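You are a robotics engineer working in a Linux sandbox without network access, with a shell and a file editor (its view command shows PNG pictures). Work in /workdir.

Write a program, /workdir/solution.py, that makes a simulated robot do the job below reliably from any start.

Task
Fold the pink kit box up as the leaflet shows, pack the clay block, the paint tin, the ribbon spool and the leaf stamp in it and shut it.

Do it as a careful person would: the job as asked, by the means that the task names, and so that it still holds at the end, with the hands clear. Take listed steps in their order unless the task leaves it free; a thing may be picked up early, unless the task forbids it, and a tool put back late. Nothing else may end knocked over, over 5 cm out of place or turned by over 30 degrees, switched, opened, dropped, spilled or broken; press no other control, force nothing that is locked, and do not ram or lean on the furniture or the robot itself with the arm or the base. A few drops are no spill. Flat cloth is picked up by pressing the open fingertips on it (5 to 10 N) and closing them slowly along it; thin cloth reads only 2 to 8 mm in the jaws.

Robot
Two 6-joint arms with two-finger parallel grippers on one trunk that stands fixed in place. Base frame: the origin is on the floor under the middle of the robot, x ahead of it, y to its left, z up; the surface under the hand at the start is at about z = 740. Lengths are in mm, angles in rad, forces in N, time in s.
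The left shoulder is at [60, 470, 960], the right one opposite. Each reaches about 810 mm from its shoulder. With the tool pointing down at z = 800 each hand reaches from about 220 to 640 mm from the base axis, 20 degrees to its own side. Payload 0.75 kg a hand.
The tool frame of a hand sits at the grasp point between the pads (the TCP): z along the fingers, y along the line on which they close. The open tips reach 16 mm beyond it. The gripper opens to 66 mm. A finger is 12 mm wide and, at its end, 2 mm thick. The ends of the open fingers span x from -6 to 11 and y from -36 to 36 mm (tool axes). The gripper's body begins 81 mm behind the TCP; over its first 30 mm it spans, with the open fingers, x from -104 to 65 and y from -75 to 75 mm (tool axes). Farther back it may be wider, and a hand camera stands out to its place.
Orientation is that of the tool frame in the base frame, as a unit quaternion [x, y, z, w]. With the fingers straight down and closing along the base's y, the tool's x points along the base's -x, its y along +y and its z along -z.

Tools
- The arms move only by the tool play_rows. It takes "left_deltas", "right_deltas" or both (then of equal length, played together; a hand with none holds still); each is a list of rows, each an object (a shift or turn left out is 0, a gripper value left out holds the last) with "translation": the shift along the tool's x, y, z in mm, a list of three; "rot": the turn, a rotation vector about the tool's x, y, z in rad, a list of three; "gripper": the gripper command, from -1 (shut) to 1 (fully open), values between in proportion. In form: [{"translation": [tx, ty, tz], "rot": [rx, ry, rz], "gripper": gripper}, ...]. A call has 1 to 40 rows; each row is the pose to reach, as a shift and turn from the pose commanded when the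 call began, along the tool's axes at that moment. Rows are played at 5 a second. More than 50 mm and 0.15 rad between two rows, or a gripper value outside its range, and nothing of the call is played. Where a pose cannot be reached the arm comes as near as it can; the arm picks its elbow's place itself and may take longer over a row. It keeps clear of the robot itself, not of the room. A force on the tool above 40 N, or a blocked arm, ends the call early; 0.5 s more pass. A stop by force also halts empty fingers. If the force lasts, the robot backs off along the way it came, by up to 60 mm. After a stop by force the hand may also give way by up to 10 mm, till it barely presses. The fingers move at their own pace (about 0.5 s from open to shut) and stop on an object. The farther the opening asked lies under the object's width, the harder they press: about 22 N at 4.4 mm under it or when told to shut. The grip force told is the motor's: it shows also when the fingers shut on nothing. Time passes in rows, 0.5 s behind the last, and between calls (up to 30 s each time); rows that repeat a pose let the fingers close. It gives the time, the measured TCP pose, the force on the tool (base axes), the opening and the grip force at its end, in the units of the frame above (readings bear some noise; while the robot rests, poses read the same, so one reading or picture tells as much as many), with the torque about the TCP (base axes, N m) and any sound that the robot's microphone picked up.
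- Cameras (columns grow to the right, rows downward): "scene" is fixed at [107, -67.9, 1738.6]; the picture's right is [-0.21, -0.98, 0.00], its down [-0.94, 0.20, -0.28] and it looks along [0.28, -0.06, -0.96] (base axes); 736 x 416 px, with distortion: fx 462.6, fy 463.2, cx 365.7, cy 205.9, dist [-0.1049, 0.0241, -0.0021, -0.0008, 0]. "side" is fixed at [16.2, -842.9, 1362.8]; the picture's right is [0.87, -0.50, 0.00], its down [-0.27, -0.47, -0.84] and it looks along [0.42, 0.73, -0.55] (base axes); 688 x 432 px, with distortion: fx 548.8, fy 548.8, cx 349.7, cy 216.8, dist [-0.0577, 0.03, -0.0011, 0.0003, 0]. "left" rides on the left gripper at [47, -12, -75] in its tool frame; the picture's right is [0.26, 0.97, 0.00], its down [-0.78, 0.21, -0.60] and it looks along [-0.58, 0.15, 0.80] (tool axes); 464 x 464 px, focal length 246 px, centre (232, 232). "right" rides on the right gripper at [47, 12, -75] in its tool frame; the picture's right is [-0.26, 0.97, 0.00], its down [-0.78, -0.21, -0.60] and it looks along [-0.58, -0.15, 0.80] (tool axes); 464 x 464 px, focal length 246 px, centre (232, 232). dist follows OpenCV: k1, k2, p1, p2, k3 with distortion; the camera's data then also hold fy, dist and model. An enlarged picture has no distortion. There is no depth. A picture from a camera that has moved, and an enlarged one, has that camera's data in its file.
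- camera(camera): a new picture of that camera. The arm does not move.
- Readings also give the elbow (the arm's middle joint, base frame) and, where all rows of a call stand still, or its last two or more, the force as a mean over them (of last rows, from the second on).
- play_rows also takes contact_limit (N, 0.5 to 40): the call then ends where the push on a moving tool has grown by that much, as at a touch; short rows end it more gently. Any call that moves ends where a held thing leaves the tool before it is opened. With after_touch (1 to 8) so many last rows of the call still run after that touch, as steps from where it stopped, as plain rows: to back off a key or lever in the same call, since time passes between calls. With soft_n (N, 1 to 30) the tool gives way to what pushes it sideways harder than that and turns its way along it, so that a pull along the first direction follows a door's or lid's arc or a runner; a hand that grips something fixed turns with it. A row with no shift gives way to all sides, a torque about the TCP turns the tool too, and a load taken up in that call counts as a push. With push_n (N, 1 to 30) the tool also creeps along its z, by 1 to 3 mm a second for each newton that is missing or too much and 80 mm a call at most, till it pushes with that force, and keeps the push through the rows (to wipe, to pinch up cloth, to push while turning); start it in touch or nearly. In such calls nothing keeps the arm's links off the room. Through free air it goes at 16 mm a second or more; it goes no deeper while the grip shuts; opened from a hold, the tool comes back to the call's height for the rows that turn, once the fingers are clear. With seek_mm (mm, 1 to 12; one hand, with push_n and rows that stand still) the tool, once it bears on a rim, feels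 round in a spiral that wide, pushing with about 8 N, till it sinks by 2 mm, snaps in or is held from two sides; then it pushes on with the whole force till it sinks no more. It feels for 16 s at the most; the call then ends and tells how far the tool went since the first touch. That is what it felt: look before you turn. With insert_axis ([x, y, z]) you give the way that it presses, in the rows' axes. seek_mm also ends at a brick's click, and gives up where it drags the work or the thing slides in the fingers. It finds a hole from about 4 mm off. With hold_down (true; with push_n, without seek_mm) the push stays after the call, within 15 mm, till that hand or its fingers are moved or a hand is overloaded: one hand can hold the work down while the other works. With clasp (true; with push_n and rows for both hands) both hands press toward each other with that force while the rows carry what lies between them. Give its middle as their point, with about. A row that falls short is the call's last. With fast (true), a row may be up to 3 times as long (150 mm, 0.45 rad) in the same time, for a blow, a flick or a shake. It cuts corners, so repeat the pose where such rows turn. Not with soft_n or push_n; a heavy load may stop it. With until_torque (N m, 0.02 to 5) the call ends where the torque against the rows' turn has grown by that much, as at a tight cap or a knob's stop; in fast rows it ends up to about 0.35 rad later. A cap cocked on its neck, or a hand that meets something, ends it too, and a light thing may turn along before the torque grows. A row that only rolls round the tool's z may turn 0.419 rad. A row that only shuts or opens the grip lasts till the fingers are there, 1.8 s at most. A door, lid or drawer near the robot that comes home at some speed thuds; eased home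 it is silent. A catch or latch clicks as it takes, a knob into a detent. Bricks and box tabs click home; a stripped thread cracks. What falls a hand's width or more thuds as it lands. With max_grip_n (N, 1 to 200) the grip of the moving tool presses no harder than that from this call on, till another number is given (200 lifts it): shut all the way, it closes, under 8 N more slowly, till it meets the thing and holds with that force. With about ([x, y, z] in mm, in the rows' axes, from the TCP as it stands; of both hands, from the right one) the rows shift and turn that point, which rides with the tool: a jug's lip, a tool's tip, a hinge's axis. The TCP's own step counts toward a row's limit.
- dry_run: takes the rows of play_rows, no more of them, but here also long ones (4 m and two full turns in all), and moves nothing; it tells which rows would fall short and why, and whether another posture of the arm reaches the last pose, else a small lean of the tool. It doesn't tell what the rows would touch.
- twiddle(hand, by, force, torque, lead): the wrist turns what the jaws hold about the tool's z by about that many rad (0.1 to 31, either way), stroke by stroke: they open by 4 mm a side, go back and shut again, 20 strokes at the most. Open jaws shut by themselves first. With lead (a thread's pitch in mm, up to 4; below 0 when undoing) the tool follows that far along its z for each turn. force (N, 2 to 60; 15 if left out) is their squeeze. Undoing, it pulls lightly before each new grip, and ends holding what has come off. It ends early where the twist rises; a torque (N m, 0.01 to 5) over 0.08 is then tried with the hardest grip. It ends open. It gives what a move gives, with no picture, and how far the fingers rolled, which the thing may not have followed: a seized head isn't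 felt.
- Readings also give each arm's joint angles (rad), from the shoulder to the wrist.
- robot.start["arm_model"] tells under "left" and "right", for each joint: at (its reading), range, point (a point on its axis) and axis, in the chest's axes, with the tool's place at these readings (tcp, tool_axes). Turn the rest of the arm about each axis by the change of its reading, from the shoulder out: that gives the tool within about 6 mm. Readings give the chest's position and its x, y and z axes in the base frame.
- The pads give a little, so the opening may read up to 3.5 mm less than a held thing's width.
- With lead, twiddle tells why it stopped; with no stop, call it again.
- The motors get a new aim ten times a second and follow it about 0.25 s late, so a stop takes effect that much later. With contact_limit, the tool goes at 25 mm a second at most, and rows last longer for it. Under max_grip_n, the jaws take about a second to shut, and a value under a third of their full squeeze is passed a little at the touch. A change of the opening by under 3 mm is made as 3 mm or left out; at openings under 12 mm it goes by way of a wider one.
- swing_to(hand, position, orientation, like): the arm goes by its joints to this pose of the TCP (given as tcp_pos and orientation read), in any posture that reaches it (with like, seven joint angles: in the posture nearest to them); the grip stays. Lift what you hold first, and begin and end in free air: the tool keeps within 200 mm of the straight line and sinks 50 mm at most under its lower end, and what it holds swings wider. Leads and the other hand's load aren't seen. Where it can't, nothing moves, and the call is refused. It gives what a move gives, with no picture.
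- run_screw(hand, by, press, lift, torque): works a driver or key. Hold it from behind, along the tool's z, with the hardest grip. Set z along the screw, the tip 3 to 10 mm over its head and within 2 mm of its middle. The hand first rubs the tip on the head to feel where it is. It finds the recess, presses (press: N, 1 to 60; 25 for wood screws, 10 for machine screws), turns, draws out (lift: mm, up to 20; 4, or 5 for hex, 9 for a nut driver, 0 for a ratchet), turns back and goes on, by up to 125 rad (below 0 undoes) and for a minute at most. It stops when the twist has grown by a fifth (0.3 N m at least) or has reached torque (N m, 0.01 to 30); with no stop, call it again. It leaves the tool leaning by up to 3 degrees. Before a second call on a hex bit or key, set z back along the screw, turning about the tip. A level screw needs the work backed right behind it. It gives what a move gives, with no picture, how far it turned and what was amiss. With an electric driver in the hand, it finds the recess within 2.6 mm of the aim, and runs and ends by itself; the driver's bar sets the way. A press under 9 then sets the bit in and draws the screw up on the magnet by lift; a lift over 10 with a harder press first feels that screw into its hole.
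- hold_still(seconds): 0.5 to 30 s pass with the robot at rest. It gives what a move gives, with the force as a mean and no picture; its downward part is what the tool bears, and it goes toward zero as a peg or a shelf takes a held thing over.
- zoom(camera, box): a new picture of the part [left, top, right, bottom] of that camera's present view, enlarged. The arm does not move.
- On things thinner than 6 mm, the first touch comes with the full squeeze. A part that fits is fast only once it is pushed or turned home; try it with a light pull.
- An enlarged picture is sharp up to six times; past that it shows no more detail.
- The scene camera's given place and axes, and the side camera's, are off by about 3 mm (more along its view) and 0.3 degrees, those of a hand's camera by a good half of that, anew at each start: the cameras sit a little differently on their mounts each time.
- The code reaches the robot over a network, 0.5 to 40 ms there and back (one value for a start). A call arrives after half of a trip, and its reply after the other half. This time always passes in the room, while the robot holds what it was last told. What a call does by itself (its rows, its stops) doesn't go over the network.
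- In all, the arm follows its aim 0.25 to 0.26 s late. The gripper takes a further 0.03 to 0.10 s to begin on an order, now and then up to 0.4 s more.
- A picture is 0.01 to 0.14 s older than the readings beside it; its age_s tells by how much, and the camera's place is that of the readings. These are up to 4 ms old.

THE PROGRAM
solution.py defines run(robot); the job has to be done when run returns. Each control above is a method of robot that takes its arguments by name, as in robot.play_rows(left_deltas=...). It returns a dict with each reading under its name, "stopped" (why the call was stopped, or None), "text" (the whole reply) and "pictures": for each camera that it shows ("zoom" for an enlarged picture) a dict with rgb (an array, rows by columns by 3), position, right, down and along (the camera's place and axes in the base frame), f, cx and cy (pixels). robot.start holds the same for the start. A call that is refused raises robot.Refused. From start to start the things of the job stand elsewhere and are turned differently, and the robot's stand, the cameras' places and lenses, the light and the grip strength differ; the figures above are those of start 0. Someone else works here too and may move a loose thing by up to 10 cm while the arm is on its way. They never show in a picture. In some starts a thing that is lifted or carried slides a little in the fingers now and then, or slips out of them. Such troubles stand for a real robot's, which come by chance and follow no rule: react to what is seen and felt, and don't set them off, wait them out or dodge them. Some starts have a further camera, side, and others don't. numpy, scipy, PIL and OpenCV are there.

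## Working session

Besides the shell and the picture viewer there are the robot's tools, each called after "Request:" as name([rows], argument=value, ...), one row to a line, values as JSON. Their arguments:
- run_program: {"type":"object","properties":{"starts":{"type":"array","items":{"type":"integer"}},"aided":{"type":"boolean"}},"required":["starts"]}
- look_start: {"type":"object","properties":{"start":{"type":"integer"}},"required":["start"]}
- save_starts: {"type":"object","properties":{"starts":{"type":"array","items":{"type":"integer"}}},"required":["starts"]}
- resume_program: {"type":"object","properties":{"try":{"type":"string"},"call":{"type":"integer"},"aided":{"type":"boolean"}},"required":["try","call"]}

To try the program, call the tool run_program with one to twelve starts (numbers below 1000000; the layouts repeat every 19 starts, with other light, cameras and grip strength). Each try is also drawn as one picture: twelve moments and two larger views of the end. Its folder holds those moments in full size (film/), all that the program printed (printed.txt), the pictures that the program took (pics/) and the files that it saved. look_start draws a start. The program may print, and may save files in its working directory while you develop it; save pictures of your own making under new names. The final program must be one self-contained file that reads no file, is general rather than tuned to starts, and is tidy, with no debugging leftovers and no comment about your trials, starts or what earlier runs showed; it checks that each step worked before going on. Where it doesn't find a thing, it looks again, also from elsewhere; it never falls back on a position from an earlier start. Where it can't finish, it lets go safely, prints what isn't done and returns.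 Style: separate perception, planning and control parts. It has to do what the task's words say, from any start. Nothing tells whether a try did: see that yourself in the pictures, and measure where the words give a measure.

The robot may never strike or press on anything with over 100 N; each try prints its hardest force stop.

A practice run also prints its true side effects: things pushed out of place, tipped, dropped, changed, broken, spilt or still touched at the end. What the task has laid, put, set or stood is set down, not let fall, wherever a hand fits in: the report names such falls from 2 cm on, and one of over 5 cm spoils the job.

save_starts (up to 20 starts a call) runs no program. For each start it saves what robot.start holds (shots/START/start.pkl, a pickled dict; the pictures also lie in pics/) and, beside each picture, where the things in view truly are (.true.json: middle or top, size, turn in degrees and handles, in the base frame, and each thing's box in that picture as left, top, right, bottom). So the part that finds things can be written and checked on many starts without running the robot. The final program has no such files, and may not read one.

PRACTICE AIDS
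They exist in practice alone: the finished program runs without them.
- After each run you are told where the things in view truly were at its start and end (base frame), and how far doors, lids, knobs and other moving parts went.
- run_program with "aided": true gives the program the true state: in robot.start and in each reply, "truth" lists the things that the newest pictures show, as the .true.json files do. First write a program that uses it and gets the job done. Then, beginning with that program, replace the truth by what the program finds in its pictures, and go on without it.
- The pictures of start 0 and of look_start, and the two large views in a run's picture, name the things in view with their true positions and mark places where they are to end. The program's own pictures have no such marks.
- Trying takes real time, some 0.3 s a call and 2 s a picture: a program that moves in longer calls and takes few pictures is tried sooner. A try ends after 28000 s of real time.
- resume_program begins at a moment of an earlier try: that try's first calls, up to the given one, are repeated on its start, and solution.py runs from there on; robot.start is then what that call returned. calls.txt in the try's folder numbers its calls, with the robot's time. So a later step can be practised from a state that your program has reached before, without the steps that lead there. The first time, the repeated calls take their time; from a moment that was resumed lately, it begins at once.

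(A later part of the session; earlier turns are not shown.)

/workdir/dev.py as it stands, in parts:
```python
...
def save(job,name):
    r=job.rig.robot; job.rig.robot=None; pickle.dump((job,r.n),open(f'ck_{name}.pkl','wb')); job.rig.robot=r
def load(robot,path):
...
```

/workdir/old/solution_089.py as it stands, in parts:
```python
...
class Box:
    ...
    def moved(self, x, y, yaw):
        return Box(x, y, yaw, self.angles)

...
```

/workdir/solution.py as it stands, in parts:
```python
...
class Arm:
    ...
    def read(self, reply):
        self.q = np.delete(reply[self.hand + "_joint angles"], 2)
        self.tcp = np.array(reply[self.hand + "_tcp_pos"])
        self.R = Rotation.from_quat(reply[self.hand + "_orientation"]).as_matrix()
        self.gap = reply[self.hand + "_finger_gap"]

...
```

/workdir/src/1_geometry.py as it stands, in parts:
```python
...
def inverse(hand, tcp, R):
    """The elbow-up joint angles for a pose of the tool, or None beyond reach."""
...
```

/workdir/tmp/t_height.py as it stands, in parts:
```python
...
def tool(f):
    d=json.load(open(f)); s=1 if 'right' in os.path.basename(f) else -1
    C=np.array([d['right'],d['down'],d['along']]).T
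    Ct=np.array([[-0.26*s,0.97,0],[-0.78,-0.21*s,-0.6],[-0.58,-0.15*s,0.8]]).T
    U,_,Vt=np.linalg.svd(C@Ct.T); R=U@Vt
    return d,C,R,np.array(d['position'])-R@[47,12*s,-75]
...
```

View /workdir/runs/089_start172/film.png

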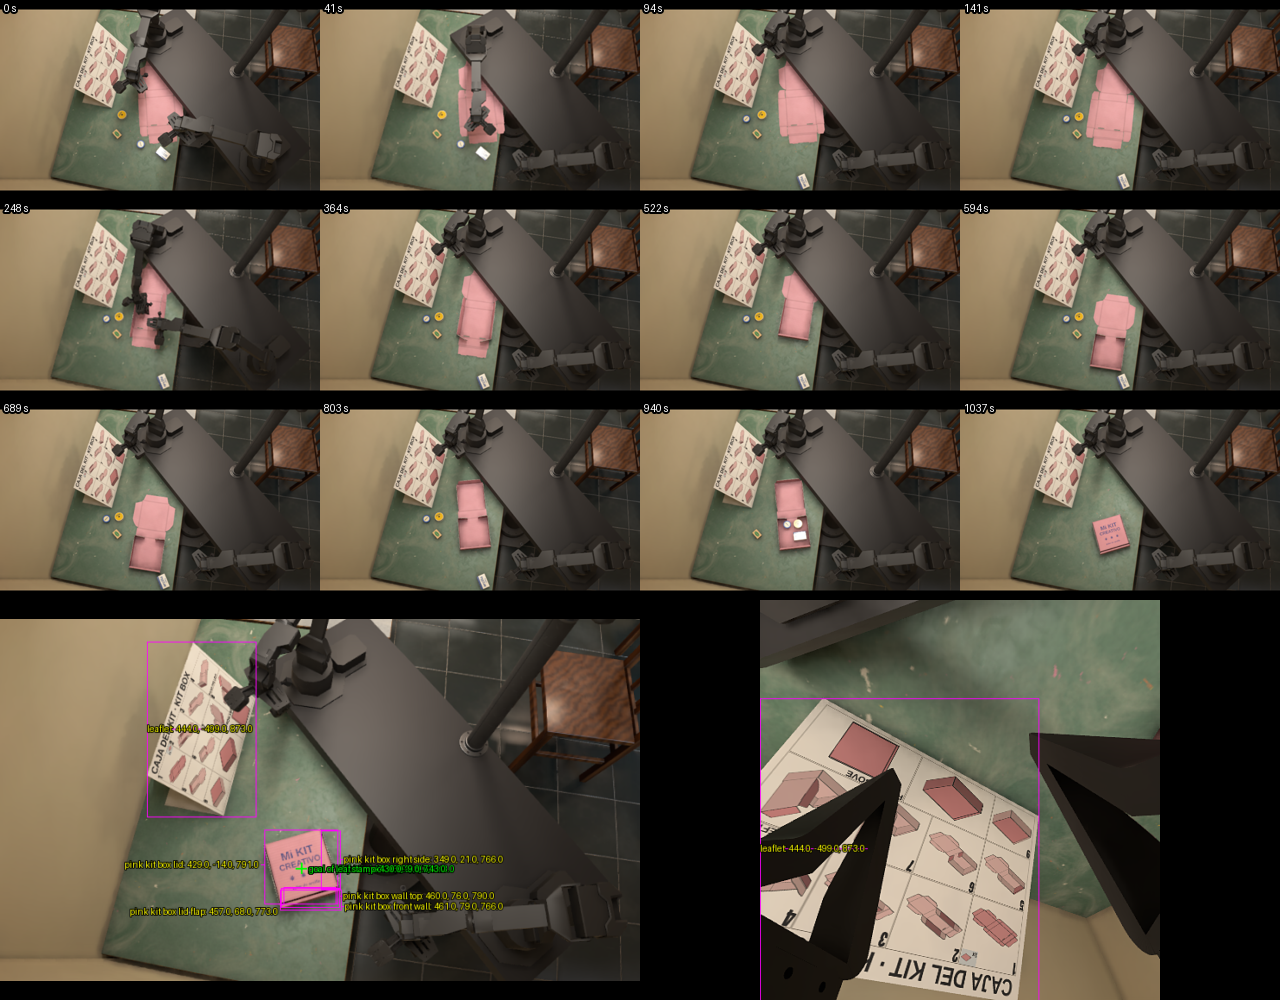

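```bash
cd /workdir
ls runs/089_start172/film; python3 - <<'E'
from PIL import Image, ImageDraw
import glob,os
S=Image.new('RGB',(4*450,3*400))
for i,s in enumerate(range(167,179)):
    fs=sorted(glob.glob(f'/workdir/runs/089_start{s}/pics/*_scene.png'))
    im=Image.open(fs[-1]).convert('RGB').crop((170,110,440,350)).resize((450,400),Image.LANCZOS)
    ImageDraw.Draw(im).text((4,4),str(s),fill=(255,255,0)); S.paste(im,(i%4*450,i//4*400))
S.save('/workdir/tmp/a.png')
E
```

```text
00_0s.png
01_41s.png
02_94s.png
03_141s.png
04_248s.png
05_364s.png
06_522s.png
07_594s.png
08_689s.png
09_803s.png
10_940s.png
11_1037s.png
```

View /workdir/tmp/a.png

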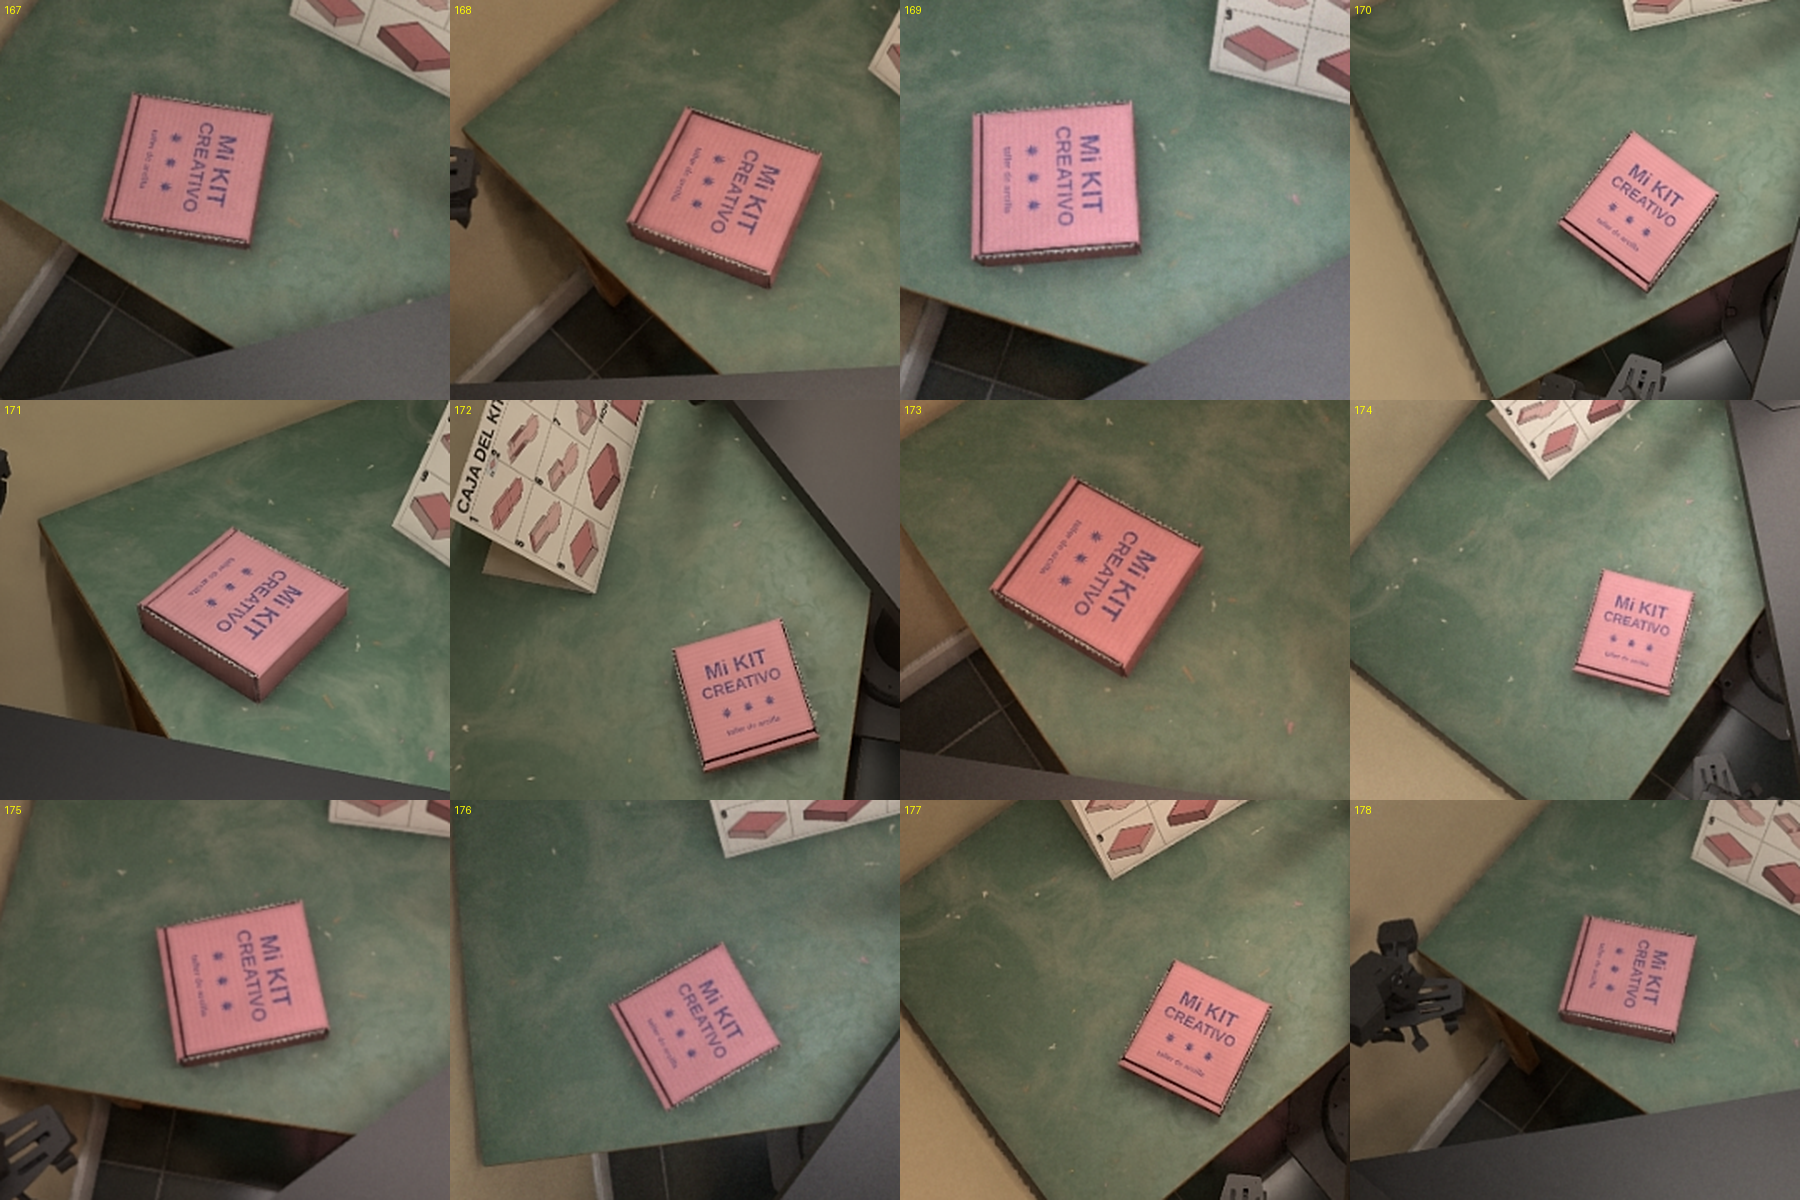

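```bash
cd /workdir && d=runs/089_start169; python3 - <<'E'
from PIL import Image, ImageDraw
import glob,os
d='/workdir/runs/089_start169/pics/'
fs=[f for f in sorted(glob.glob(d+'*_scene.png'))]
print([os.path.basename(f)[:3] for f in fs])
fs=fs[-26:-6]
S=Image.new('RGB',(5*380,4*300))
for i,f in enumerate(fs):
    im=Image.open(f).convert('RGB').crop((120,60,560,408)).resize((380,300),Image.LANCZOS)
    ImageDraw.Draw(im).text((4,4),os.path.basename(f),fill=(255,255,0)); S.paste(im,(i%5*380,i//5*300))
S.save('/workdir/tmp/a.png')
E
grep -n "def comfortable" -A14 src/*.py; grep -n "^def inverse" -A40 src/1_geometry.py; grep -n "def wing_work" -B32 -A30 src/5_planning.py
```

```text
['000', '006', '019', '031', '046', '060', '075', '087', '109', '128', '143', '156', '166', '182', '235', '236', '248', '262', '268', '281', '299', '313', '328', '340', '355', '372', '373', '379', '392', '404', '410', '424', '437', '450', '463', '476', '503']
src/1_geometry.py:121:def comfortable(q):
src/1_geometry.py-122-    return q is not None and bool(np.all(q > JOINT_LOW) and np.all(q < JOINT_HIGH))
src/1_geometry.py-123-
src/1_geometry.py-124-
src/1_geometry.py-125-def tool_axes(closing, pitch=0.0, lean=0.0, flip=1):
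src/1_geometry.py-126-    """A hand whose fingers close along the level direction `closing`.
src/1_geometry.py-127-
src/1_geometry.py-128-    Pitch makes the fingers point that way, lean tips them about the closing line,
src/1_geometry.py-129-    and flip chooses the side of the hand camera.
src/1_geometry.py-130-    """
src/1_geometry.py-131-    side = np.cross(closing, UP)
src/1_geometry.py-132-    y = turn(side, pitch) @ closing
src/1_geometry.py-133-    z = turn(y, lean) @ turn(side, pitch) @ -UP
src/1_geometry.py-134-    return np.column_stack([np.cross(flip * y, z), flip * y, z])
src/1_geometry.py-135-
105:def inverse(hand, tcp, R):
106-    """The elbow-up joint angles for a pose of the tool, or None beyond reach."""
107-    m, upper = MIRROR[hand], np.linalg.norm(UPPER_ARM)
108-    bend = np.arctan2(UPPER_ARM[0], UPPER_ARM[2])
109-    d = tcp - WRIST_TO_TCP * R[:, 2] - SHOULDER[hand]
110-    span, swivel = np.linalg.norm(d), np.arctan2(d[1], d[0])
111-    if not 50 < span < upper + FOREARM:
112-        return None
113-    q2 = (np.arctan2(np.hypot(d[0], d[1]), d[2]) - bend
114-          - np.arccos((upper ** 2 + span ** 2 - FOREARM ** 2) / (2 * upper * span)))
115-    q3 = np.pi + bend - np.arccos((upper ** 2 + FOREARM ** 2 - span ** 2) / (2 * upper * FOREARM))
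116-    M = (spin([0, 0, swivel]) @ spin([0, q2 + q3 - np.pi / 2, 0])).T @ R @ TOOL_IN_FLANGE.T
117-    return np.array([m * swivel, q2, q3, m * np.arctan2(M[1, 0], -M[2, 0]),
118-                     np.arccos(np.clip(M[0, 0], -1, 1)), m * np.arctan2(M[0, 1], M[0, 2])])
119-
120-
121-def comfortable(q):
122-    return q is not None and bool(np.all(q > JOINT_LOW) and np.all(q < JOINT_HIGH))
123-
124-
125-def tool_axes(closing, pitch=0.0, lean=0.0, flip=1):
126-    """A hand whose fingers close along the level direction `closing`.
127-
128-    Pitch makes the fingers point that way, lean tips them about the closing line,
129-    and flip chooses the side of the hand camera.
130-    """
131-    side = np.cross(closing, UP)
132-    y = turn(side, pitch) @ closing
133-    z = turn(y, lean) @ turn(side, pitch) @ -UP
134-    return np.column_stack([np.cross(flip * y, z), flip * y, z])
135-
136-
137-# ---- the hand and forearm as spheres (x, y, z, radius), for keeping clear of things
138-
139-FINGER_BALLS = np.array([[3, 1.5, 12, 4], [3, 4, 0, 7], [2, 8, -18, 12], [13, 14, -42, 14],
140-                         [-13, 14, -42, 14], [14, 14, -62, 14], [-14, 14, -62, 14]], float)
141-BODY_BALLS = np.array([[0, -54, -90, 25], [0, -20, -92, 28], [0, 20, -92, 28], [0, 54, -90, 25],
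142-                       [47, 0, -84, 22], [-45, 0, -112, 24], [-82, 0, -115, 30],
143-                       [0, 0, -125, 40], [0, 0, -165, 38], [0, 0, -200, 42]], float)
144-FINGER_SECTIONS = (((-5, 11), (-2, 4), 18), ((-28, 28), (-2, 27), -47), ((-28, 28), (-2, 27), -62))
145-FINGER_HULL = np.array([(x, y, z) for xs, ys, z in FINGER_SECTIONS for x in xs for y in ys], float)
560-    return Work(strokes, presses(HANDS, spots), [{name: 70}])
561-
562-
563-def front_work():
564-    spots = holding_spots("base", (140, 0), (-35, -15, 5, 25), (-40, 0, 40))
565-    strokes = raisings("front", (0,), size=(101.5, 173, 38), last=92, gaps=(OPEN, OPEN))
566-    return Work(strokes, presses(HANDS, spots), [{"front": 44}])
567-
568-
569-def roll_work():
570-    return Work(variants(roll_ways, (-35, -28, -42), (0, 10), ["left"]),
571-                variants(prop_ways, (-15, -30, -45), LEANS[:5], ["right"]), [TRAY], close=True)
572-
573-
574-def back_ear_work(mark):
575-    name, sign = "back ear" + mark, SIGN[mark]
576-    spots = [(u, -sign * v, 0) for u in (40, 10, -170, -200) for v in (20, 50)]
577-    return Work(postures(tuck_ways, HANDS, most=30, name=name), presses(HANDS, spots), [{name: 92}])
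578-
579-
580-def back_wall_work():
581-    spots = [(u, v, abs(v + 20) / 8) for u in (10, 30) for v in (-20, 0)]
582-    return Work(variants(back_wall_ways, (20, 35, 0), (15, -15), ["right"]), presses(["left"], spots, 11.0),
583-                [{"back": bent} for bent in steps(0, 90, 15)])
584-
585-
586-def flatten_work():
587-    strokes = [stroke for v in (-20, 20)
588-               for stroke in postures(flatten_ways, ["right"], spot=(-195, v), force=HOLD_FORCE)]
589-    return Work(strokes, presses(["left"], [(u, v, 0) for u in (10, 30) for v in (-20, 20)]), [{"back": 0, "lid": 0}])
590-
591-
592:def wing_work(mark):
593-    name, sign = "wing" + mark, SIGN[mark]
594-    spots = holding_spots("lid", (-205, 124 * sign), (-185, -205, -225), (0, -12 * sign, -26 * sign))
595-    strokes = raisings(name, (-21 * sign,), size=(41.3, 160, 31), last=170, gaps=(26, 30))
596-    return Work(strokes, presses(HANDS, spots), [{name: 88}])
597-
598-
599-def flap_work():
600-    spots = [(u, v, abs(v + 20) / 8) for u in (-190, -210, -230) for v in (-40, -20, 0, 20)]
601-    strokes = raisings("flap", (30, 0), size=(40, 160, 30), last=150, gaps=(26, 0))
602-    return Work(strokes, presses(HANDS, spots), [{"flap": 76}])
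603-
604-
605-def lift_work(last=68):
606-    spots = [(u, v, 0) for u in (20, 40) for v in (20, 40)]
607-    return Work(variants(lid_lift_ways, (-250, -235), (25, 18), ["right"], last=last), presses(["left"], spots),
608-                [{"back": bent} for bent in steps(0, last, 20)])
609-
610-
611-def lid_pushes(ways):
612-    return [stroke for closing in (0, 90) for stroke in variants(ways, (0, -25, 25), LEANS, ["right"], closing=closing)]
613-
614-
615-def shut_work():
616-    return Work(lid_pushes(shut_ways), variants(shoehorn_ways, (30, 0, 50), LEANS[:5], ["left"]),
617-                [{"back": 90, "lid": 70}], close=True)
618-
619-
620-# ---- where the box lies for the work
621-
622-TRAY = {"side+": 89, "side-": 89, "front ear+": 90, "front ear-": 90, "front": 90, "top": 86, "inner": 93}
```

View /workdir/tmp/a.png

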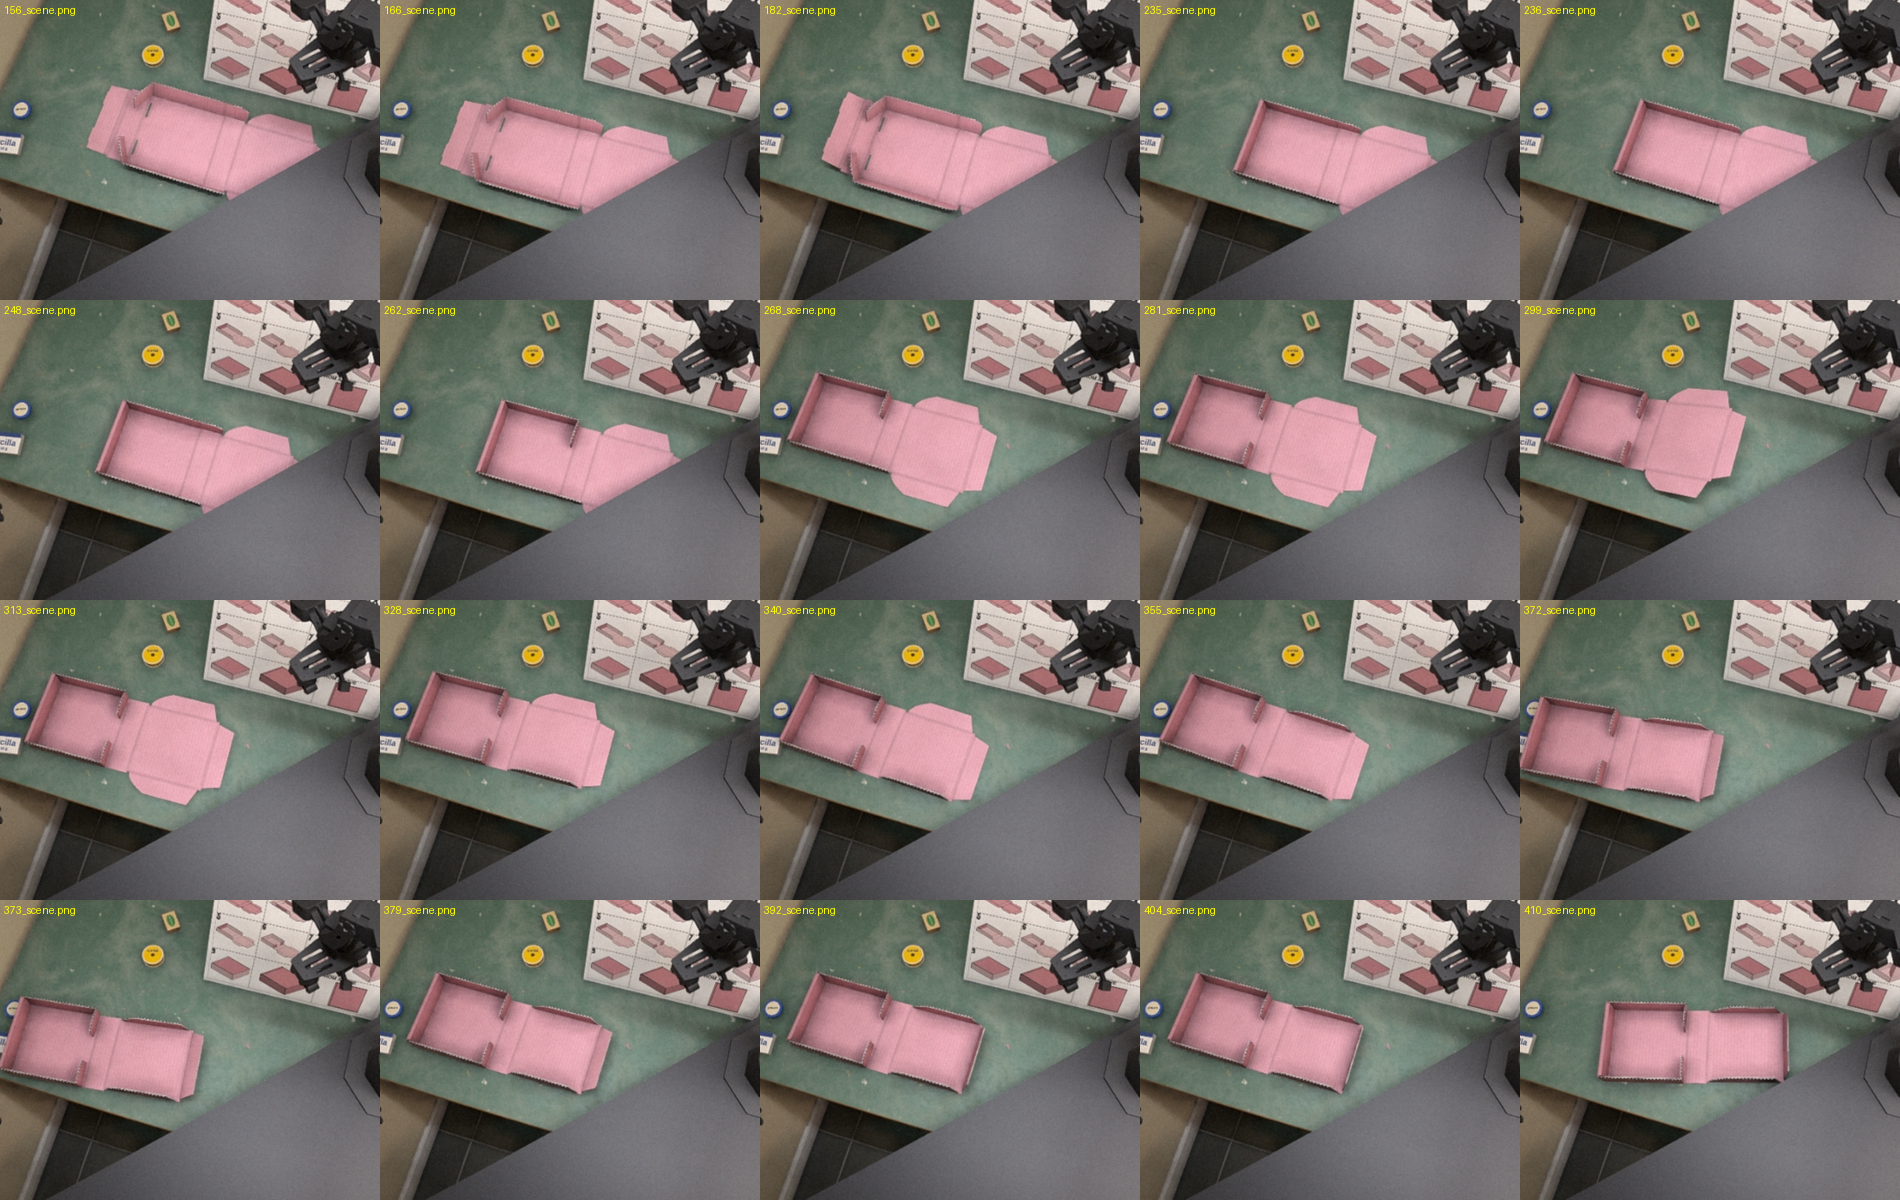

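```bash
cd /workdir && sed -n 20,104p src/1_geometry.py; cat > tmp/t169.py <<'E'
import json, numpy as np, sys, glob, os
sys.path.insert(0,'.')
import solution as S
exec('def tool'+open('tmp/t_height.py').read().split('def tool')[1].split('from scipy')[0])
np.set_printoptions(precision=2,suppress=True,linewidth=200)
print(S.JOINT_LOW,S.JOINT_HIGH)
for f in sorted(glob.glob('runs/089_start169/pics/*t.json')):
    n=int(os.path.basename(f)[:3])
    if 328<n<393:
        d,C,R,tcp=tool(f); h='right' if 'right' in os.path.basename(f) else 'left'
        print(os.path.basename(f),(tcp+R@S.TIP).round(),R[:,2],S.inverse(h,tcp,R))
E
python3 tmp/t169.py; sed -n '329,374p' runs/089_start169/calls.txt | paste - - - -; python3 - <<'E'
import pickle,glob
f=sorted(glob.glob('/workdir/shots/*/start.pkl'))[0]
s=pickle.load(open(f,'rb'))
m=s['arm_model']['right']
print([ (j['range']) for j in (m['joints'] if 'joints' in m else m)] if not isinstance(m,list) else m)
E
```

```text
UP = np.array([0.0, 0.0, 1.0])
NO_FORCE, NOTHING = np.zeros(3), np.zeros((0, 3))
TABLE_Z = 740.0
ALONG, ACROSS = np.array([[1.0, 1.0, 0.0], [1.0, -1.0, 0.0]]) / np.sqrt(2)  # the table's own axes
WALL = 628.0   # how far along the table the wall stands
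CHEST = 170.0  # how far the robot's chest plate stands out over the table
LEAFLET_LEAN = np.radians(25)
HANDS = ("left", "right")
OTHER = {"left": "right", "right": "left"}


class Trouble(Exception):
    """A step did not work."""


class NoRoom(Trouble):
    """No plan for a step is within reach and clear of things."""


class Slipped(Trouble):
    """What was between the fingers has left them."""


def unit(v):
    v = np.asarray(v, float)
    return v / np.linalg.norm(v)


def spin(rotvec):
    return cv2.Rodrigues(np.asarray(rotvec, float))[0]


def turn(axis, degrees):
    return spin(np.asarray(axis, float) * np.radians(degrees))


def rotvec(R):
    return Rotation.from_matrix(R).as_rotvec()


def heading(degrees):
    return np.array([np.cos(np.radians(degrees)), np.sin(np.radians(degrees)), 0.0])


def steps(first, last, most):
    """Evenly spaced values after `first` up to `last`, at most `most` apart."""
    return np.linspace(first, last, max(1, int(np.ceil(abs(last - first) / most))) + 1)[1:]


def on_table(along, across, height=0.0):
    return along * ALONG + across * ACROSS + (TABLE_Z + height) * UP


# ---- arms: shoulder swivel, shoulder, elbow and a three-axis wrist

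SHOULDER = {"left": np.array([60.0, 470.0, 960.0]), "right": np.array([60.0, -470.0, 960.0])}
MIRROR = {"left": -1.0, "right": 1.0}
UPPER_ARM = np.array([59.55, 0.0, 300.0])
FOREARM, WRIST_TO_TCP = 300.0, 200.0
TOOL_IN_FLANGE = np.array([[0.0, 0.0, 1.0], [0.0, 1.0, 0.0], [-1.0, 0.0, 0.0]])
JOINT_LOW = np.array([-3.0, -1.75, 0.45, -2.6, 0.2, -2.95])
JOINT_HIGH = np.array([3.0, 1.17, 3.0, 2.6, 2.1, 2.95])
TIP = np.array([3.0, 0.0, 16.0])  # midway between the fingertips, in tool axes
OPEN = 66.0

Posture = namedtuple("Posture", "tcp R jacobian elbow wrist")


def forward(hand, q):
    m, shoulder = MIRROR[hand], SHOULDER[hand]
    R1 = spin([0, 0, m * q[0]])
    R2 = R1 @ spin([0, q[1], 0])
    R3 = R2 @ spin([0, q[2] - np.pi / 2, 0])
    R4 = R3 @ spin([m * q[3], 0, 0])
    R5 = R4 @ spin([0, q[4], 0])
    R = R5 @ spin([m * q[5], 0, 0]) @ TOOL_IN_FLANGE
    elbow = shoulder + R2 @ UPPER_ARM
    wrist = elbow + FOREARM * R3[:, 0]
    tcp = wrist + WRIST_TO_TCP * R[:, 2]
    axes = np.array([m * UP, R1[:, 1], R1[:, 1], m * R3[:, 0], R4[:, 1], m * R5[:, 0]])
    arms = tcp - np.array([shoulder, shoulder, elbow, wrist, wrist, wrist])
    return Posture(tcp, R, np.vstack([np.cross(axes, arms).T, axes.T]), elbow, wrist)


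[-3.   -1.75  0.45 -2.6   0.2  -2.95] [3.   1.17 3.   2.6  2.1  2.95]
331_right.json [ 449. -147.  810.] [-0.    0.07 -1.  ] [ 0.67  0.66  1.38  0.07  1.06 -0.1 ]
335_left.json [331. -90. 746.] [ 0.52 -0.07 -0.85] [ 1.29  1.09  0.88 -0.6   1.02 -0.74]
336_right.json [ 449. -145.  833.] [-0.01  0.06 -1.  ] [ 0.67  0.64  1.33  0.06  1.14 -0.08]
343_right.json [ 425. -135.  808.] [-0.01  0.07 -1.  ] [ 0.72  0.64  1.42  0.07  1.05 -0.19]
347_right.json [ 423. -129.  776.] [-0.02  0.54 -0.84] [ 0.55  0.61  1.75  0.85  0.67 -0.66]
351_left.json [358. -35. 820.] [ 0.05 -0.55 -0.84] [0.93 0.65 1.49 0.57 0.57 1.13]
352_right.json [ 411. -115.  812.] [ 0.12  0.31 -0.94] [ 0.73  0.5   1.7   0.25  0.65 -0.19]
358_right.json [ 295. -165.  811.] [ 0.09  0.07 -0.99] [ 0.92  0.29  2.04 -0.04  0.71  1.85]
362_right.json [ 306. -161.  779.] [ 0.15  0.52 -0.84] [ 0.73  0.32  2.33  1.63  0.29 -0.22]
366_left.json [358. -48. 774.] [-0.01 -0.48 -0.88] [0.94 0.81 1.33 0.49 0.65 1.21]
367_right.json [ 318. -138.  814.] [ 0.23  0.39 -0.89] [0.87 0.25 2.2  0.32 0.24 1.28]
375_left.json [521. 229. 821.] [ 0.18 -0.14 -0.97] [ 0.47  0.58  1.5   0.06  0.84 -0.27]
382_right.json [ 304. -191.  809.] [ 0.09  0.08 -0.99] [ 0.86  0.25  2.1  -0.03  0.67  1.73]
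388_left.json [343. -83. 822.] [ 0.03 -0.53 -0.85] [1.   0.76 1.26 0.44 0.67 0.69]
389_right.json [ 311. -185.  808.] [-0.02  0.31 -0.95] [0.7  0.26 2.14 0.46 0.6  1.07]
329 811.5 s camera	330 812.8 s swing_to	331 815.5 s play_rows	332 816.3 s swing_to
333 818.8 s play_rows	334 818.8 s camera	335 835.5 s camera	336 838.5 s play_rows
337 838.5 s camera	338 842.7 s play_rows	339 844.9 s play_rows	340 847.2 s play_rows
341 847.2 s camera	342 852.2 s play_rows	343 854.5 s play_rows	344 854.5 s camera
345 857.0 s play_rows	346 859.5 s play_rows	347 867.1 s play_rows	348 869.4 s play_rows
349 872.1 s play_rows	350 872.2 s camera	351 872.2 s camera	352 875.7 s play_rows
353 878.2 s play_rows	354 878.2 s camera	355 884.8 s play_rows	356 887.3 s play_rows
357 887.3 s camera	358 889.8 s play_rows	359 894.7 s play_rows	360 897.0 s play_rows
361 899.8 s play_rows	362 899.8 s camera	363 899.8 s camera	364 903.3 s play_rows
365 905.8 s play_rows	366 905.8 s camera	367 910.6 s play_rows	368 910.6 s camera
369 915.1 s play_rows	370 917.0 s play_rows	371 919.1 s play_rows	372 919.1 s camera
373 926.7 s play_rows	374 929.4 s play_rows		Traceback (most recent call last):
  File "<stdin>", line 5, in <module>
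TypeError: string indices must be integers, not 'str'
```

```bash
cd /workdir && sed -n '290,331p' runs/089_start169/calls.txt | paste - - - -; python3 - <<'E'
import pickle,glob
f=sorted(glob.glob('/workdir/shots/*/start.pkl'))[0]
s=pickle.load(open(f,'rb'))
print(str(s['arm_model'])[:1500])
E
grep -n "^def raising_ways" -A48 src/5_planning.py; sed -n 50,98p src/5_planning.py
```

```text
290 731.6 s camera	291 738.5 s play_rows	292 741.5 s play_rows	293 741.5 s camera
294 743.7 s play_rows	295 744.4 s play_rows	296 746.0 s play_rows	297 746.0 s camera
298 746.0 s camera	299 747.5 s swing_to	300 752.0 s play_rows	301 754.8 s play_rows
302 754.8 s camera	303 760.2 s play_rows	304 763.1 s play_rows	305 763.1 s camera
306 765.6 s play_rows	307 768.2 s play_rows	308 772.4 s play_rows	309 772.4 s camera
310 777.0 s play_rows	311 779.3 s play_rows	312 782.0 s play_rows	313 782.0 s camera
314 782.0 s camera	315 785.4 s play_rows	316 788.2 s play_rows	317 788.2 s camera
318 793.6 s play_rows	319 796.1 s play_rows	320 796.1 s camera	321 798.5 s play_rows
322 801.1 s play_rows	323 805.2 s play_rows	324 805.2 s camera	325 807.0 s play_rows
326 809.4 s play_rows	327 811.5 s play_rows	328 811.5 s camera	329 811.5 s camera
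330 812.8 s swing_to	331 815.5 s play_rows		
{'left': {'at': [0.97075, 0.60458, 0.0, 0.91071, -0.00052, 1.64131, 0.96813], 'range': [[-3.05433, 3.05433], [-1.81514, 1.22173], [0.0, 0.0], [0.03491, 3.10669], [-3.05433, 3.05433], [-1.8326, 2.19911], [-3.05433, 3.05433]], 'point': [[60.0, 470.0, -48.1], [60.0, 470.0, 0.0], [60.0, 470.0, 0.0], [184.0, 288.8, 213.0], [296.7, 124.0, 224.1], [353.1, 41.6, 229.6], [352.3, 42.9, 124.9]], 'axis': [[0.0, 0.0, -1.0], [0.8253, 0.5647, 0.0], [0.0, 0.0, 0.0], [0.8253, 0.5647, 0.0], [-0.5638, 0.824, -0.0556], [0.8253, 0.5647, 0.0004], [0.0081, -0.0126, 0.9999]], 'slides': [False, False, False, False, False, False, False], 'tcp': [351.6, 44.1, 29.9], 'tool_axes': [[-1.0, 0.0018, 0.0073], [0.0019, 0.9999, 0.0125], [-0.0073, 0.0126, -0.9999]]}, 'right': {'at': [0.57125, -0.02583, 0.0, 1.67656, 0.00035, 1.50186, 0.56915], 'range': [[-3.05433, 3.05433], [-1.81514, 1.22173], [0.0, 0.0], [0.03491, 3.10669], [-3.05433, 3.05433], [-1.8326, 2.19911], [-3.05433, 3.05433]], 'point': [[60.0, -470.0, -48.0], [60.0, -470.0, 0.0], [60.0, -470.0, 0.0], [103.6, -442.0, 301.4], [271.3, -334.2, 285.5], [355.1, -280.3, 277.5], [354.1, -280.9, 172.7]], 'axis': [[0.0, 0.0, 1.0], [-0.5407, 0.8412, 0.0], [0.0, 0.0, 0.0], [-0.5407, 0.8412, 0.0], [0.8385, 0.539, -0.0799], [-0.5407, 0.8412, 0.0004], [-0.0095, -0.0056, -0.9999]], 'slides': [False, False, False, False, False, False, False], 'tcp': [353.3, -281.4, 77.7], 'tool_axes': [[-1.0, -0.0013, 0.0087], [-0.0013, 1.0, -0.0056], [-0.0087, -0.0056, -0.9999]]}}
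def feasible(arms, strokes, subject, room):
    """The strokes that can be reached and keep clear, best first."""
    plans = []
    for stroke in strokes:
        ways = stroke.ways(subject)
        ways = ways[:-1:1 + len(ways) // 14] + [way for way in ways if way.folds or way.dwell] + ways[-1:]
        if not all(comfortable(inverse(stroke.hand, way.tip - way.R @ TIP, way.R)) for way in ways):
            continue
        try:
            rows = [Row(arms[stroke.hand].joints(way.tip, way.R), way.gap, NO_FORCE) for way in ways]
        except Trouble:
            continue
        q = np.array([row.q for row in rows])
        slack = min(np.min(q - JOINT_LOW), np.min(JOINT_HIGH - q))
        spheres = arms[stroke.hand].spheres(rows)
        clearance = room.clearance(*spheres)
        if slack > 0 and clearance > 0:
            plans.append(Plan(min(clearance, 12) + 40 * min(slack, 0.3) - stroke.cost, stroke, spheres))
    return sorted(plans, key=lambda plan: -plan.score)


def best(plans):
    if not plans:
        raise NoRoom("no hand finds room for this step")
    return plans[0].stroke


def best_pair(firsts, seconds):
    """The best two plans, for different hands, that keep clear of each other."""
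    pair, best_score = None, -np.inf
    for first, second in itertools.product(firsts[:30], seconds):
        if first.stroke.hand != second.stroke.hand and first.score + second.score + 15 > best_score:
            gap = apart(first.spheres, second.spheres)
            score = first.score + second.score + min(gap, 30) / 2
            if gap > 0 and score > best_score:
                pair, best_score = (first.stroke, second.stroke), score
    if pair is None:
        raise NoRoom("the two hands find no room for this step")
    return pair


def detours(*postures):
    """Random postures near and between these, each with a height to which the hand first rises."""
    chance = np.random.default_rng(0)
    for spread in np.linspace(0.08, 0.4, 200):
        q = chance.dirichlet([0.4] * len(postures)) @ postures + chance.normal(0, spread, 6)
        if comfortable(q):
            yield [q], chance.choice((0, 30, 60))
```

```bash
cd /workdir && cat > solution.py <<'E'
def run(robot):
    print(robot.start["text"][:1500])
E
```

```text
(no output)
```

Request:
resume_program(try="runs/089_start169", call=294)

```text
start 169: the program ran to its end; ended at 744 s after 0 calls; force stops 0; side effects: kit box lid is still touched; picture: runs/090_start169/film.png
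truly, at the start (base frame, mm): pink kit box middle [326.0, -152.0, 741.0], turned 142.0 degrees; clay block middle [421.0, 78.0, 749.0], turned -35.0 degrees; pink kit box inside top [325.0, -153.0, 743.0], turned 142.0 degrees; paint tin middle [561.0, 27.0, 749.0], turned -145.0 degrees; ribbon spool middle [585.0, -162.0, 749.0], turned -117.0 degrees; leaf stamp middle [570.0, -77.0, 749.0], turned -128.0 degrees; leaflet middle [397.0, -459.0, 873.0], turned -134.0 degrees; pink kit box right front ear middle [312.0, 9.0, 741.0], turned to -0.0 degrees (shut 90.0, open 0.0); pink kit box left back ear middle [341.0, -311.0, 741.0], turned to 0.0 degrees (shut 90.0, open 0.0); pink kit box inner wall middle [431.0, -19.0, 741.0], turned to 0.0 degrees (shut 90.0, open 0.0); pink kit box wall top middle [415.0, -40.0, 741.0], turned to -0.0 degrees (shut 90.0, open 0.0); pink kit box front wall middle [398.0, -61.0, 741.0], turned to -0.0 degrees (shut 90.0, open 0.0); pink kit box left side middle [413.0, -221.0, 741.0], turned to 0.0 degrees (shut 90.0, open 0.0); pink kit box left lid wing middle [263.0, -395.0, 741.0], turned to 0.0 degrees (shut 90.0, open 0.0); pink kit box right side middle [239.0, -84.0, 741.0], turned to 0.0 degrees (shut 90.0, open 0.0); pink kit box back wall middle [254.0, -243.0, 741.0], turned to -0.0 degrees (shut 90.0, open 0.0)
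truly, at the end (base frame, mm): pink kit box middle [517.0, 60.0, 743.0], turned 136.0 degrees; clay block middle [552.0, 241.0, 749.0], turned -125.0 degrees; pink kit box inside top [516.0, 58.0, 745.0], turned 136.0 degrees; paint tin middle [609.0, 176.0, 749.0], turned -114.0 degrees; ribbon spool middle [585.0, -162.0, 749.0], turned -117.0 degrees; leaf stamp middle [648.0, -244.0, 749.0], turned 171.0 degrees; pink kit box lid middle [361.0, -104.0, 741.0], turned to 0.1 degrees (shut 90.0, open 0.0); pink kit box right lid wing middle [300.0, -50.0, 760.0], turned to 91.0 degrees (shut 90.0, open 0.0); pink kit box left lid wing middle [431.0, -176.0, 742.0], turned to 0.3 degrees (shut 90.0, open 0.0); pink kit box lid flap middle [288.0, -180.0, 742.0], turned to 1.3 degrees (shut 90.0, open 0.0); pink kit box back wall middle [437.0, -24.0, 741.0], turned to 0.9 degrees (shut 90.0, open 0.0); pink kit box left back ear middle [500.0, -45.0, 766.0], turned to 92.9 degrees (shut 90.0, open 0.0); pink kit box right back ear middle [414.0, 38.0, 766.0], turned to 92.7 degrees (shut 90.0, open 0.0); pink kit box left side middle [580.0, -1.0, 767.0], turned to 89.1 degrees (shut 90.0, open 0.0); pink kit box right side middle [454.0, 119.0, 767.0], turned to 89.1 degrees (shut 90.0, open 0.0); pink kit box left front ear middle [620.0, 83.0, 769.0], turned to 89.6 degrees (shut 90.0, open 0.0)
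truly, parts that move: pink kit box right front ear turns from 90 (shut) to 0 (open) degrees: -0 at the start, -0 to 92 on the way, 89.6 at the end; pink kit box left back ear turns from 90 (shut) to 0 (open) degrees: 0 at the start, -2.3 to 172 on the way, 92.9 at the end; pink kit box inner wall turns from 90 (shut) to 0 (open) degrees: 0 at the start, 0 to 108.6 on the way, 90.2 at the end; pink kit box wall top turns from 90 (shut) to 0 (open) degrees: -0 at the start, -0 to 98.3 on the way, 88.9 at the end; pink kit box front wall turns from 90 (shut) to 0 (open) degrees: -0 at the start, -0.1 to 91.2 on the way, 89.4 at the end; pink kit box left side turns from 90 (shut) to 0 (open) degrees: 0 at the start, 0 to 135.4 on the way, 89.1 at the end; pink kit box left lid wing turns from 90 (shut) to 0 (open) degrees: 0 at the start, 0 to 0.3 on the way, 0.3 at the end; pink kit box right side turns from 90 (shut) to 0 (open) degrees: 0 at the start, 0 to 130.7 on the way, 89.1 at the end
time: 743.7
left_tcp_pos: [320.6, -91.6, 758.2]
left_orientation: [0.88, 0.391, 0.229, 0.14]
left_wrist_force: [0.8, -6.4, 15.6]
left_moment: [0.25, -0.11, 0.17]
left_finger_gap: 0.0
left_gripper_force: 20.2
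left_joint angles: [1.29, 1.093, 0.0, 0.874, -0.59, 1.023, -0.74]
left_elbow: [140.9, 188.1, 1045.0]
left hand out of reach, approached as far as the arm can: row 8 (row 8: the arm would meet the robot's body; short by 11.0 mm and 0.017 rad)
right_tcp_pos: [451.3, -146.0, 826.2]
right_orientation: [-0.36, 0.932, 0.035, 0.012]
right_wrist_force: [-7.1, -4.9, -0.4]
right_moment: [0.04, -0.19, 0.01]
right_finger_gap: 65.9
right_gripper_force: 0.0
right_joint angles: [0.667, 0.661, 0.0, 1.375, 0.07, 1.065, -0.105]
right_elbow: [242.0, -326.8, 1159.9]
left joints allow a turn about the tool's z of: [0.0, -3.665]
chest position: [-0.2, 0.3, 960.1]
chest axes: [[1.0, 0.0, 0.0002], [0.0, 1.0, -0.0001], [-0.0002, 0.0001, 1.0]]
```

Request:
resume_program(try="runs/089_start169", call=325)

```text
start 169: the program ran to its end; ended at 807 s after 0 calls; force stops 0; side effects: kit box lid is still touched; kit box flap is still touched; picture: runs/091_start169/film.png
truly, at the start (base frame, mm): pink kit box middle [326.0, -152.0, 741.0], turned 142.0 degrees; clay block middle [421.0, 78.0, 749.0], turned -35.0 degrees; pink kit box inside top [325.0, -153.0, 743.0], turned 142.0 degrees; paint tin middle [561.0, 27.0, 749.0], turned -145.0 degrees; ribbon spool middle [585.0, -162.0, 749.0], turned -117.0 degrees; leaf stamp middle [570.0, -77.0, 749.0], turned -128.0 degrees; leaflet middle [397.0, -459.0, 873.0], turned -134.0 degrees; pink kit box right front ear middle [312.0, 9.0, 741.0], turned to -0.0 degrees (shut 90.0, open 0.0); pink kit box left back ear middle [341.0, -311.0, 741.0], turned to 0.0 degrees (shut 90.0, open 0.0); pink kit box inner wall middle [431.0, -19.0, 741.0], turned to 0.0 degrees (shut 90.0, open 0.0); pink kit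 box wall top middle [415.0, -40.0, 741.0], turned to -0.0 degrees (shut 90.0, open 0.0); pink kit box front wall middle [398.0, -61.0, 741.0], turned to -0.0 degrees (shut 90.0, open 0.0); pink kit box left side middle [413.0, -221.0, 741.0], turned to 0.0 degrees (shut 90.0, open 0.0); pink kit box left lid wing middle [263.0, -395.0, 741.0], turned to 0.0 degrees (shut 90.0, open 0.0); pink kit box right side middle [239.0, -84.0, 741.0], turned to 0.0 degrees (shut 90.0, open 0.0); pink kit box back wall middle [254.0, -243.0, 741.0], turned to -0.0 degrees (shut 90.0, open 0.0)
truly, at the end (base frame, mm): pink kit box middle [517.0, 77.0, 742.0], turned 133.0 degrees; clay block middle [552.0, 241.0, 749.0], turned -125.0 degrees; pink kit box inside top [516.0, 76.0, 744.0], turned 133.0 degrees; paint tin middle [609.0, 176.0, 749.0], turned -114.0 degrees; ribbon spool middle [585.0, -162.0, 749.0], turned -117.0 degrees; leaf stamp middle [648.0, -244.0, 749.0], turned 171.0 degrees; pink kit box lid middle [352.0, -78.0, 741.0], turned to 0.1 degrees (shut 90.0, open 0.0); pink kit box lid flap middle [286.0, -140.0, 761.0], turned to 76.5 degrees (shut 90.0, open 0.0); pink kit box back wall middle [432.0, -2.0, 741.0], turned to 0.4 degrees (shut 90.0, open 0.0); pink kit box right lid wing middle [294.0, -20.0, 760.0], turned to 90.8 degrees (shut 90.0, open 0.0); pink kit box left lid wing middle [405.0, -139.0, 760.0], turned to 91.6 degrees (shut 90.0, open 0.0); pink kit box right back ear middle [412.0, 61.0, 766.0], turned to 92.6 degrees (shut 90.0, open 0.0); pink kit box left back ear middle [494.0, -26.0, 766.0], turned to 92.8 degrees (shut 90.0, open 0.0); pink kit box right side middle [457.0, 140.0, 767.0], turned to 89.1 degrees (shut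 90.0, open 0.0); pink kit box left side middle [576.0, 14.0, 767.0], turned to 89.1 degrees (shut 90.0, open 0.0); pink kit box inner wall middle [578.0, 135.0, 768.0], turned to 90.2 degrees (shut 90.0, open 0.0)
truly, parts that move: pink kit box right front ear turns from 90 (shut) to 0 (open) degrees: -0 at the start, -0 to -0 on the way, -0 at the end; pink kit box left back ear turns from 90 (shut) to 0 (open) degrees: 0 at the start, 0 to 92.9 on the way, 92.8 at the end; pink kit box inner wall turns from 90 (shut) to 0 (open) degrees: 0 at the start, 0 to 90.2 on the way, 90.2 at the end; pink kit box wall top turns from 90 (shut) to 0 (open) degrees: -0 at the start, -0 to 88.9 on the way, 88.9 at the end; pink kit box front wall turns from 90 (shut) to 0 (open) degrees: -0 at the start, -0 to 89.4 on the way, 89.4 at the end; pink kit box left side turns from 90 (shut) to 0 (open) degrees: 0 at the start, 0 to 89.1 on the way, 89.1 at the end; pink kit box left lid wing turns from 90 (shut) to 0 (open) degrees: 0 at the start, 0 to 172 on the way, 91.6 at the end; pink kit box right side turns from 90 (shut) to 0 (open) degrees: 0 at the start, 0 to 89.1 on the way, 89.1 at the end
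time: 807.0
left_tcp_pos: [374.6, -46.3, 761.4]
left_orientation: [-0.297, 0.912, -0.276, -0.06]
left_wrist_force: [1.7, 4.6, 25.0]
left_moment: [-0.03, 0.16, -0.08]
left_finger_gap: 0.0
left_gripper_force: 21.8
left_joint angles: [0.932, 0.871, 0.0, 1.335, 0.609, 0.51, 1.086]
left_elbow: [219.9, 255.1, 1108.0]
right_tcp_pos: [315.2, -155.3, 796.9]
right_orientation: [0.341, 0.911, 0.228, 0.045]
right_wrist_force: [-5.4, -7.4, 2.3]
right_moment: [-0.16, 0.17, 0.06]
right_finger_gap: 47.5
right_gripper_force: 1.5
right_joint angles: [0.853, 0.321, 0.0, 2.241, 0.572, 0.136, 1.018]
right_elbow: [159.0, -355.8, 1225.9]
right hand out of reach, approached as far as the arm can: row 5 (row 5: the arm can't take that pose from this posture; short by 5.0 mm and 0.035 rad)
left joints allow a turn about the tool's z of: [4.014, -1.92]
right joints allow a turn about the tool's z of: [2.094, -4.189]
chest position: [-0.3, 0.2, 960.1]
chest axes: [[1.0, 0.0, 0.0003], [0.0, 1.0, 0.0], [-0.0003, 0.0, 1.0]]
```

```bash
cd /workdir && cp old/solution_089.py solution.py
```

```text
(no output)
```

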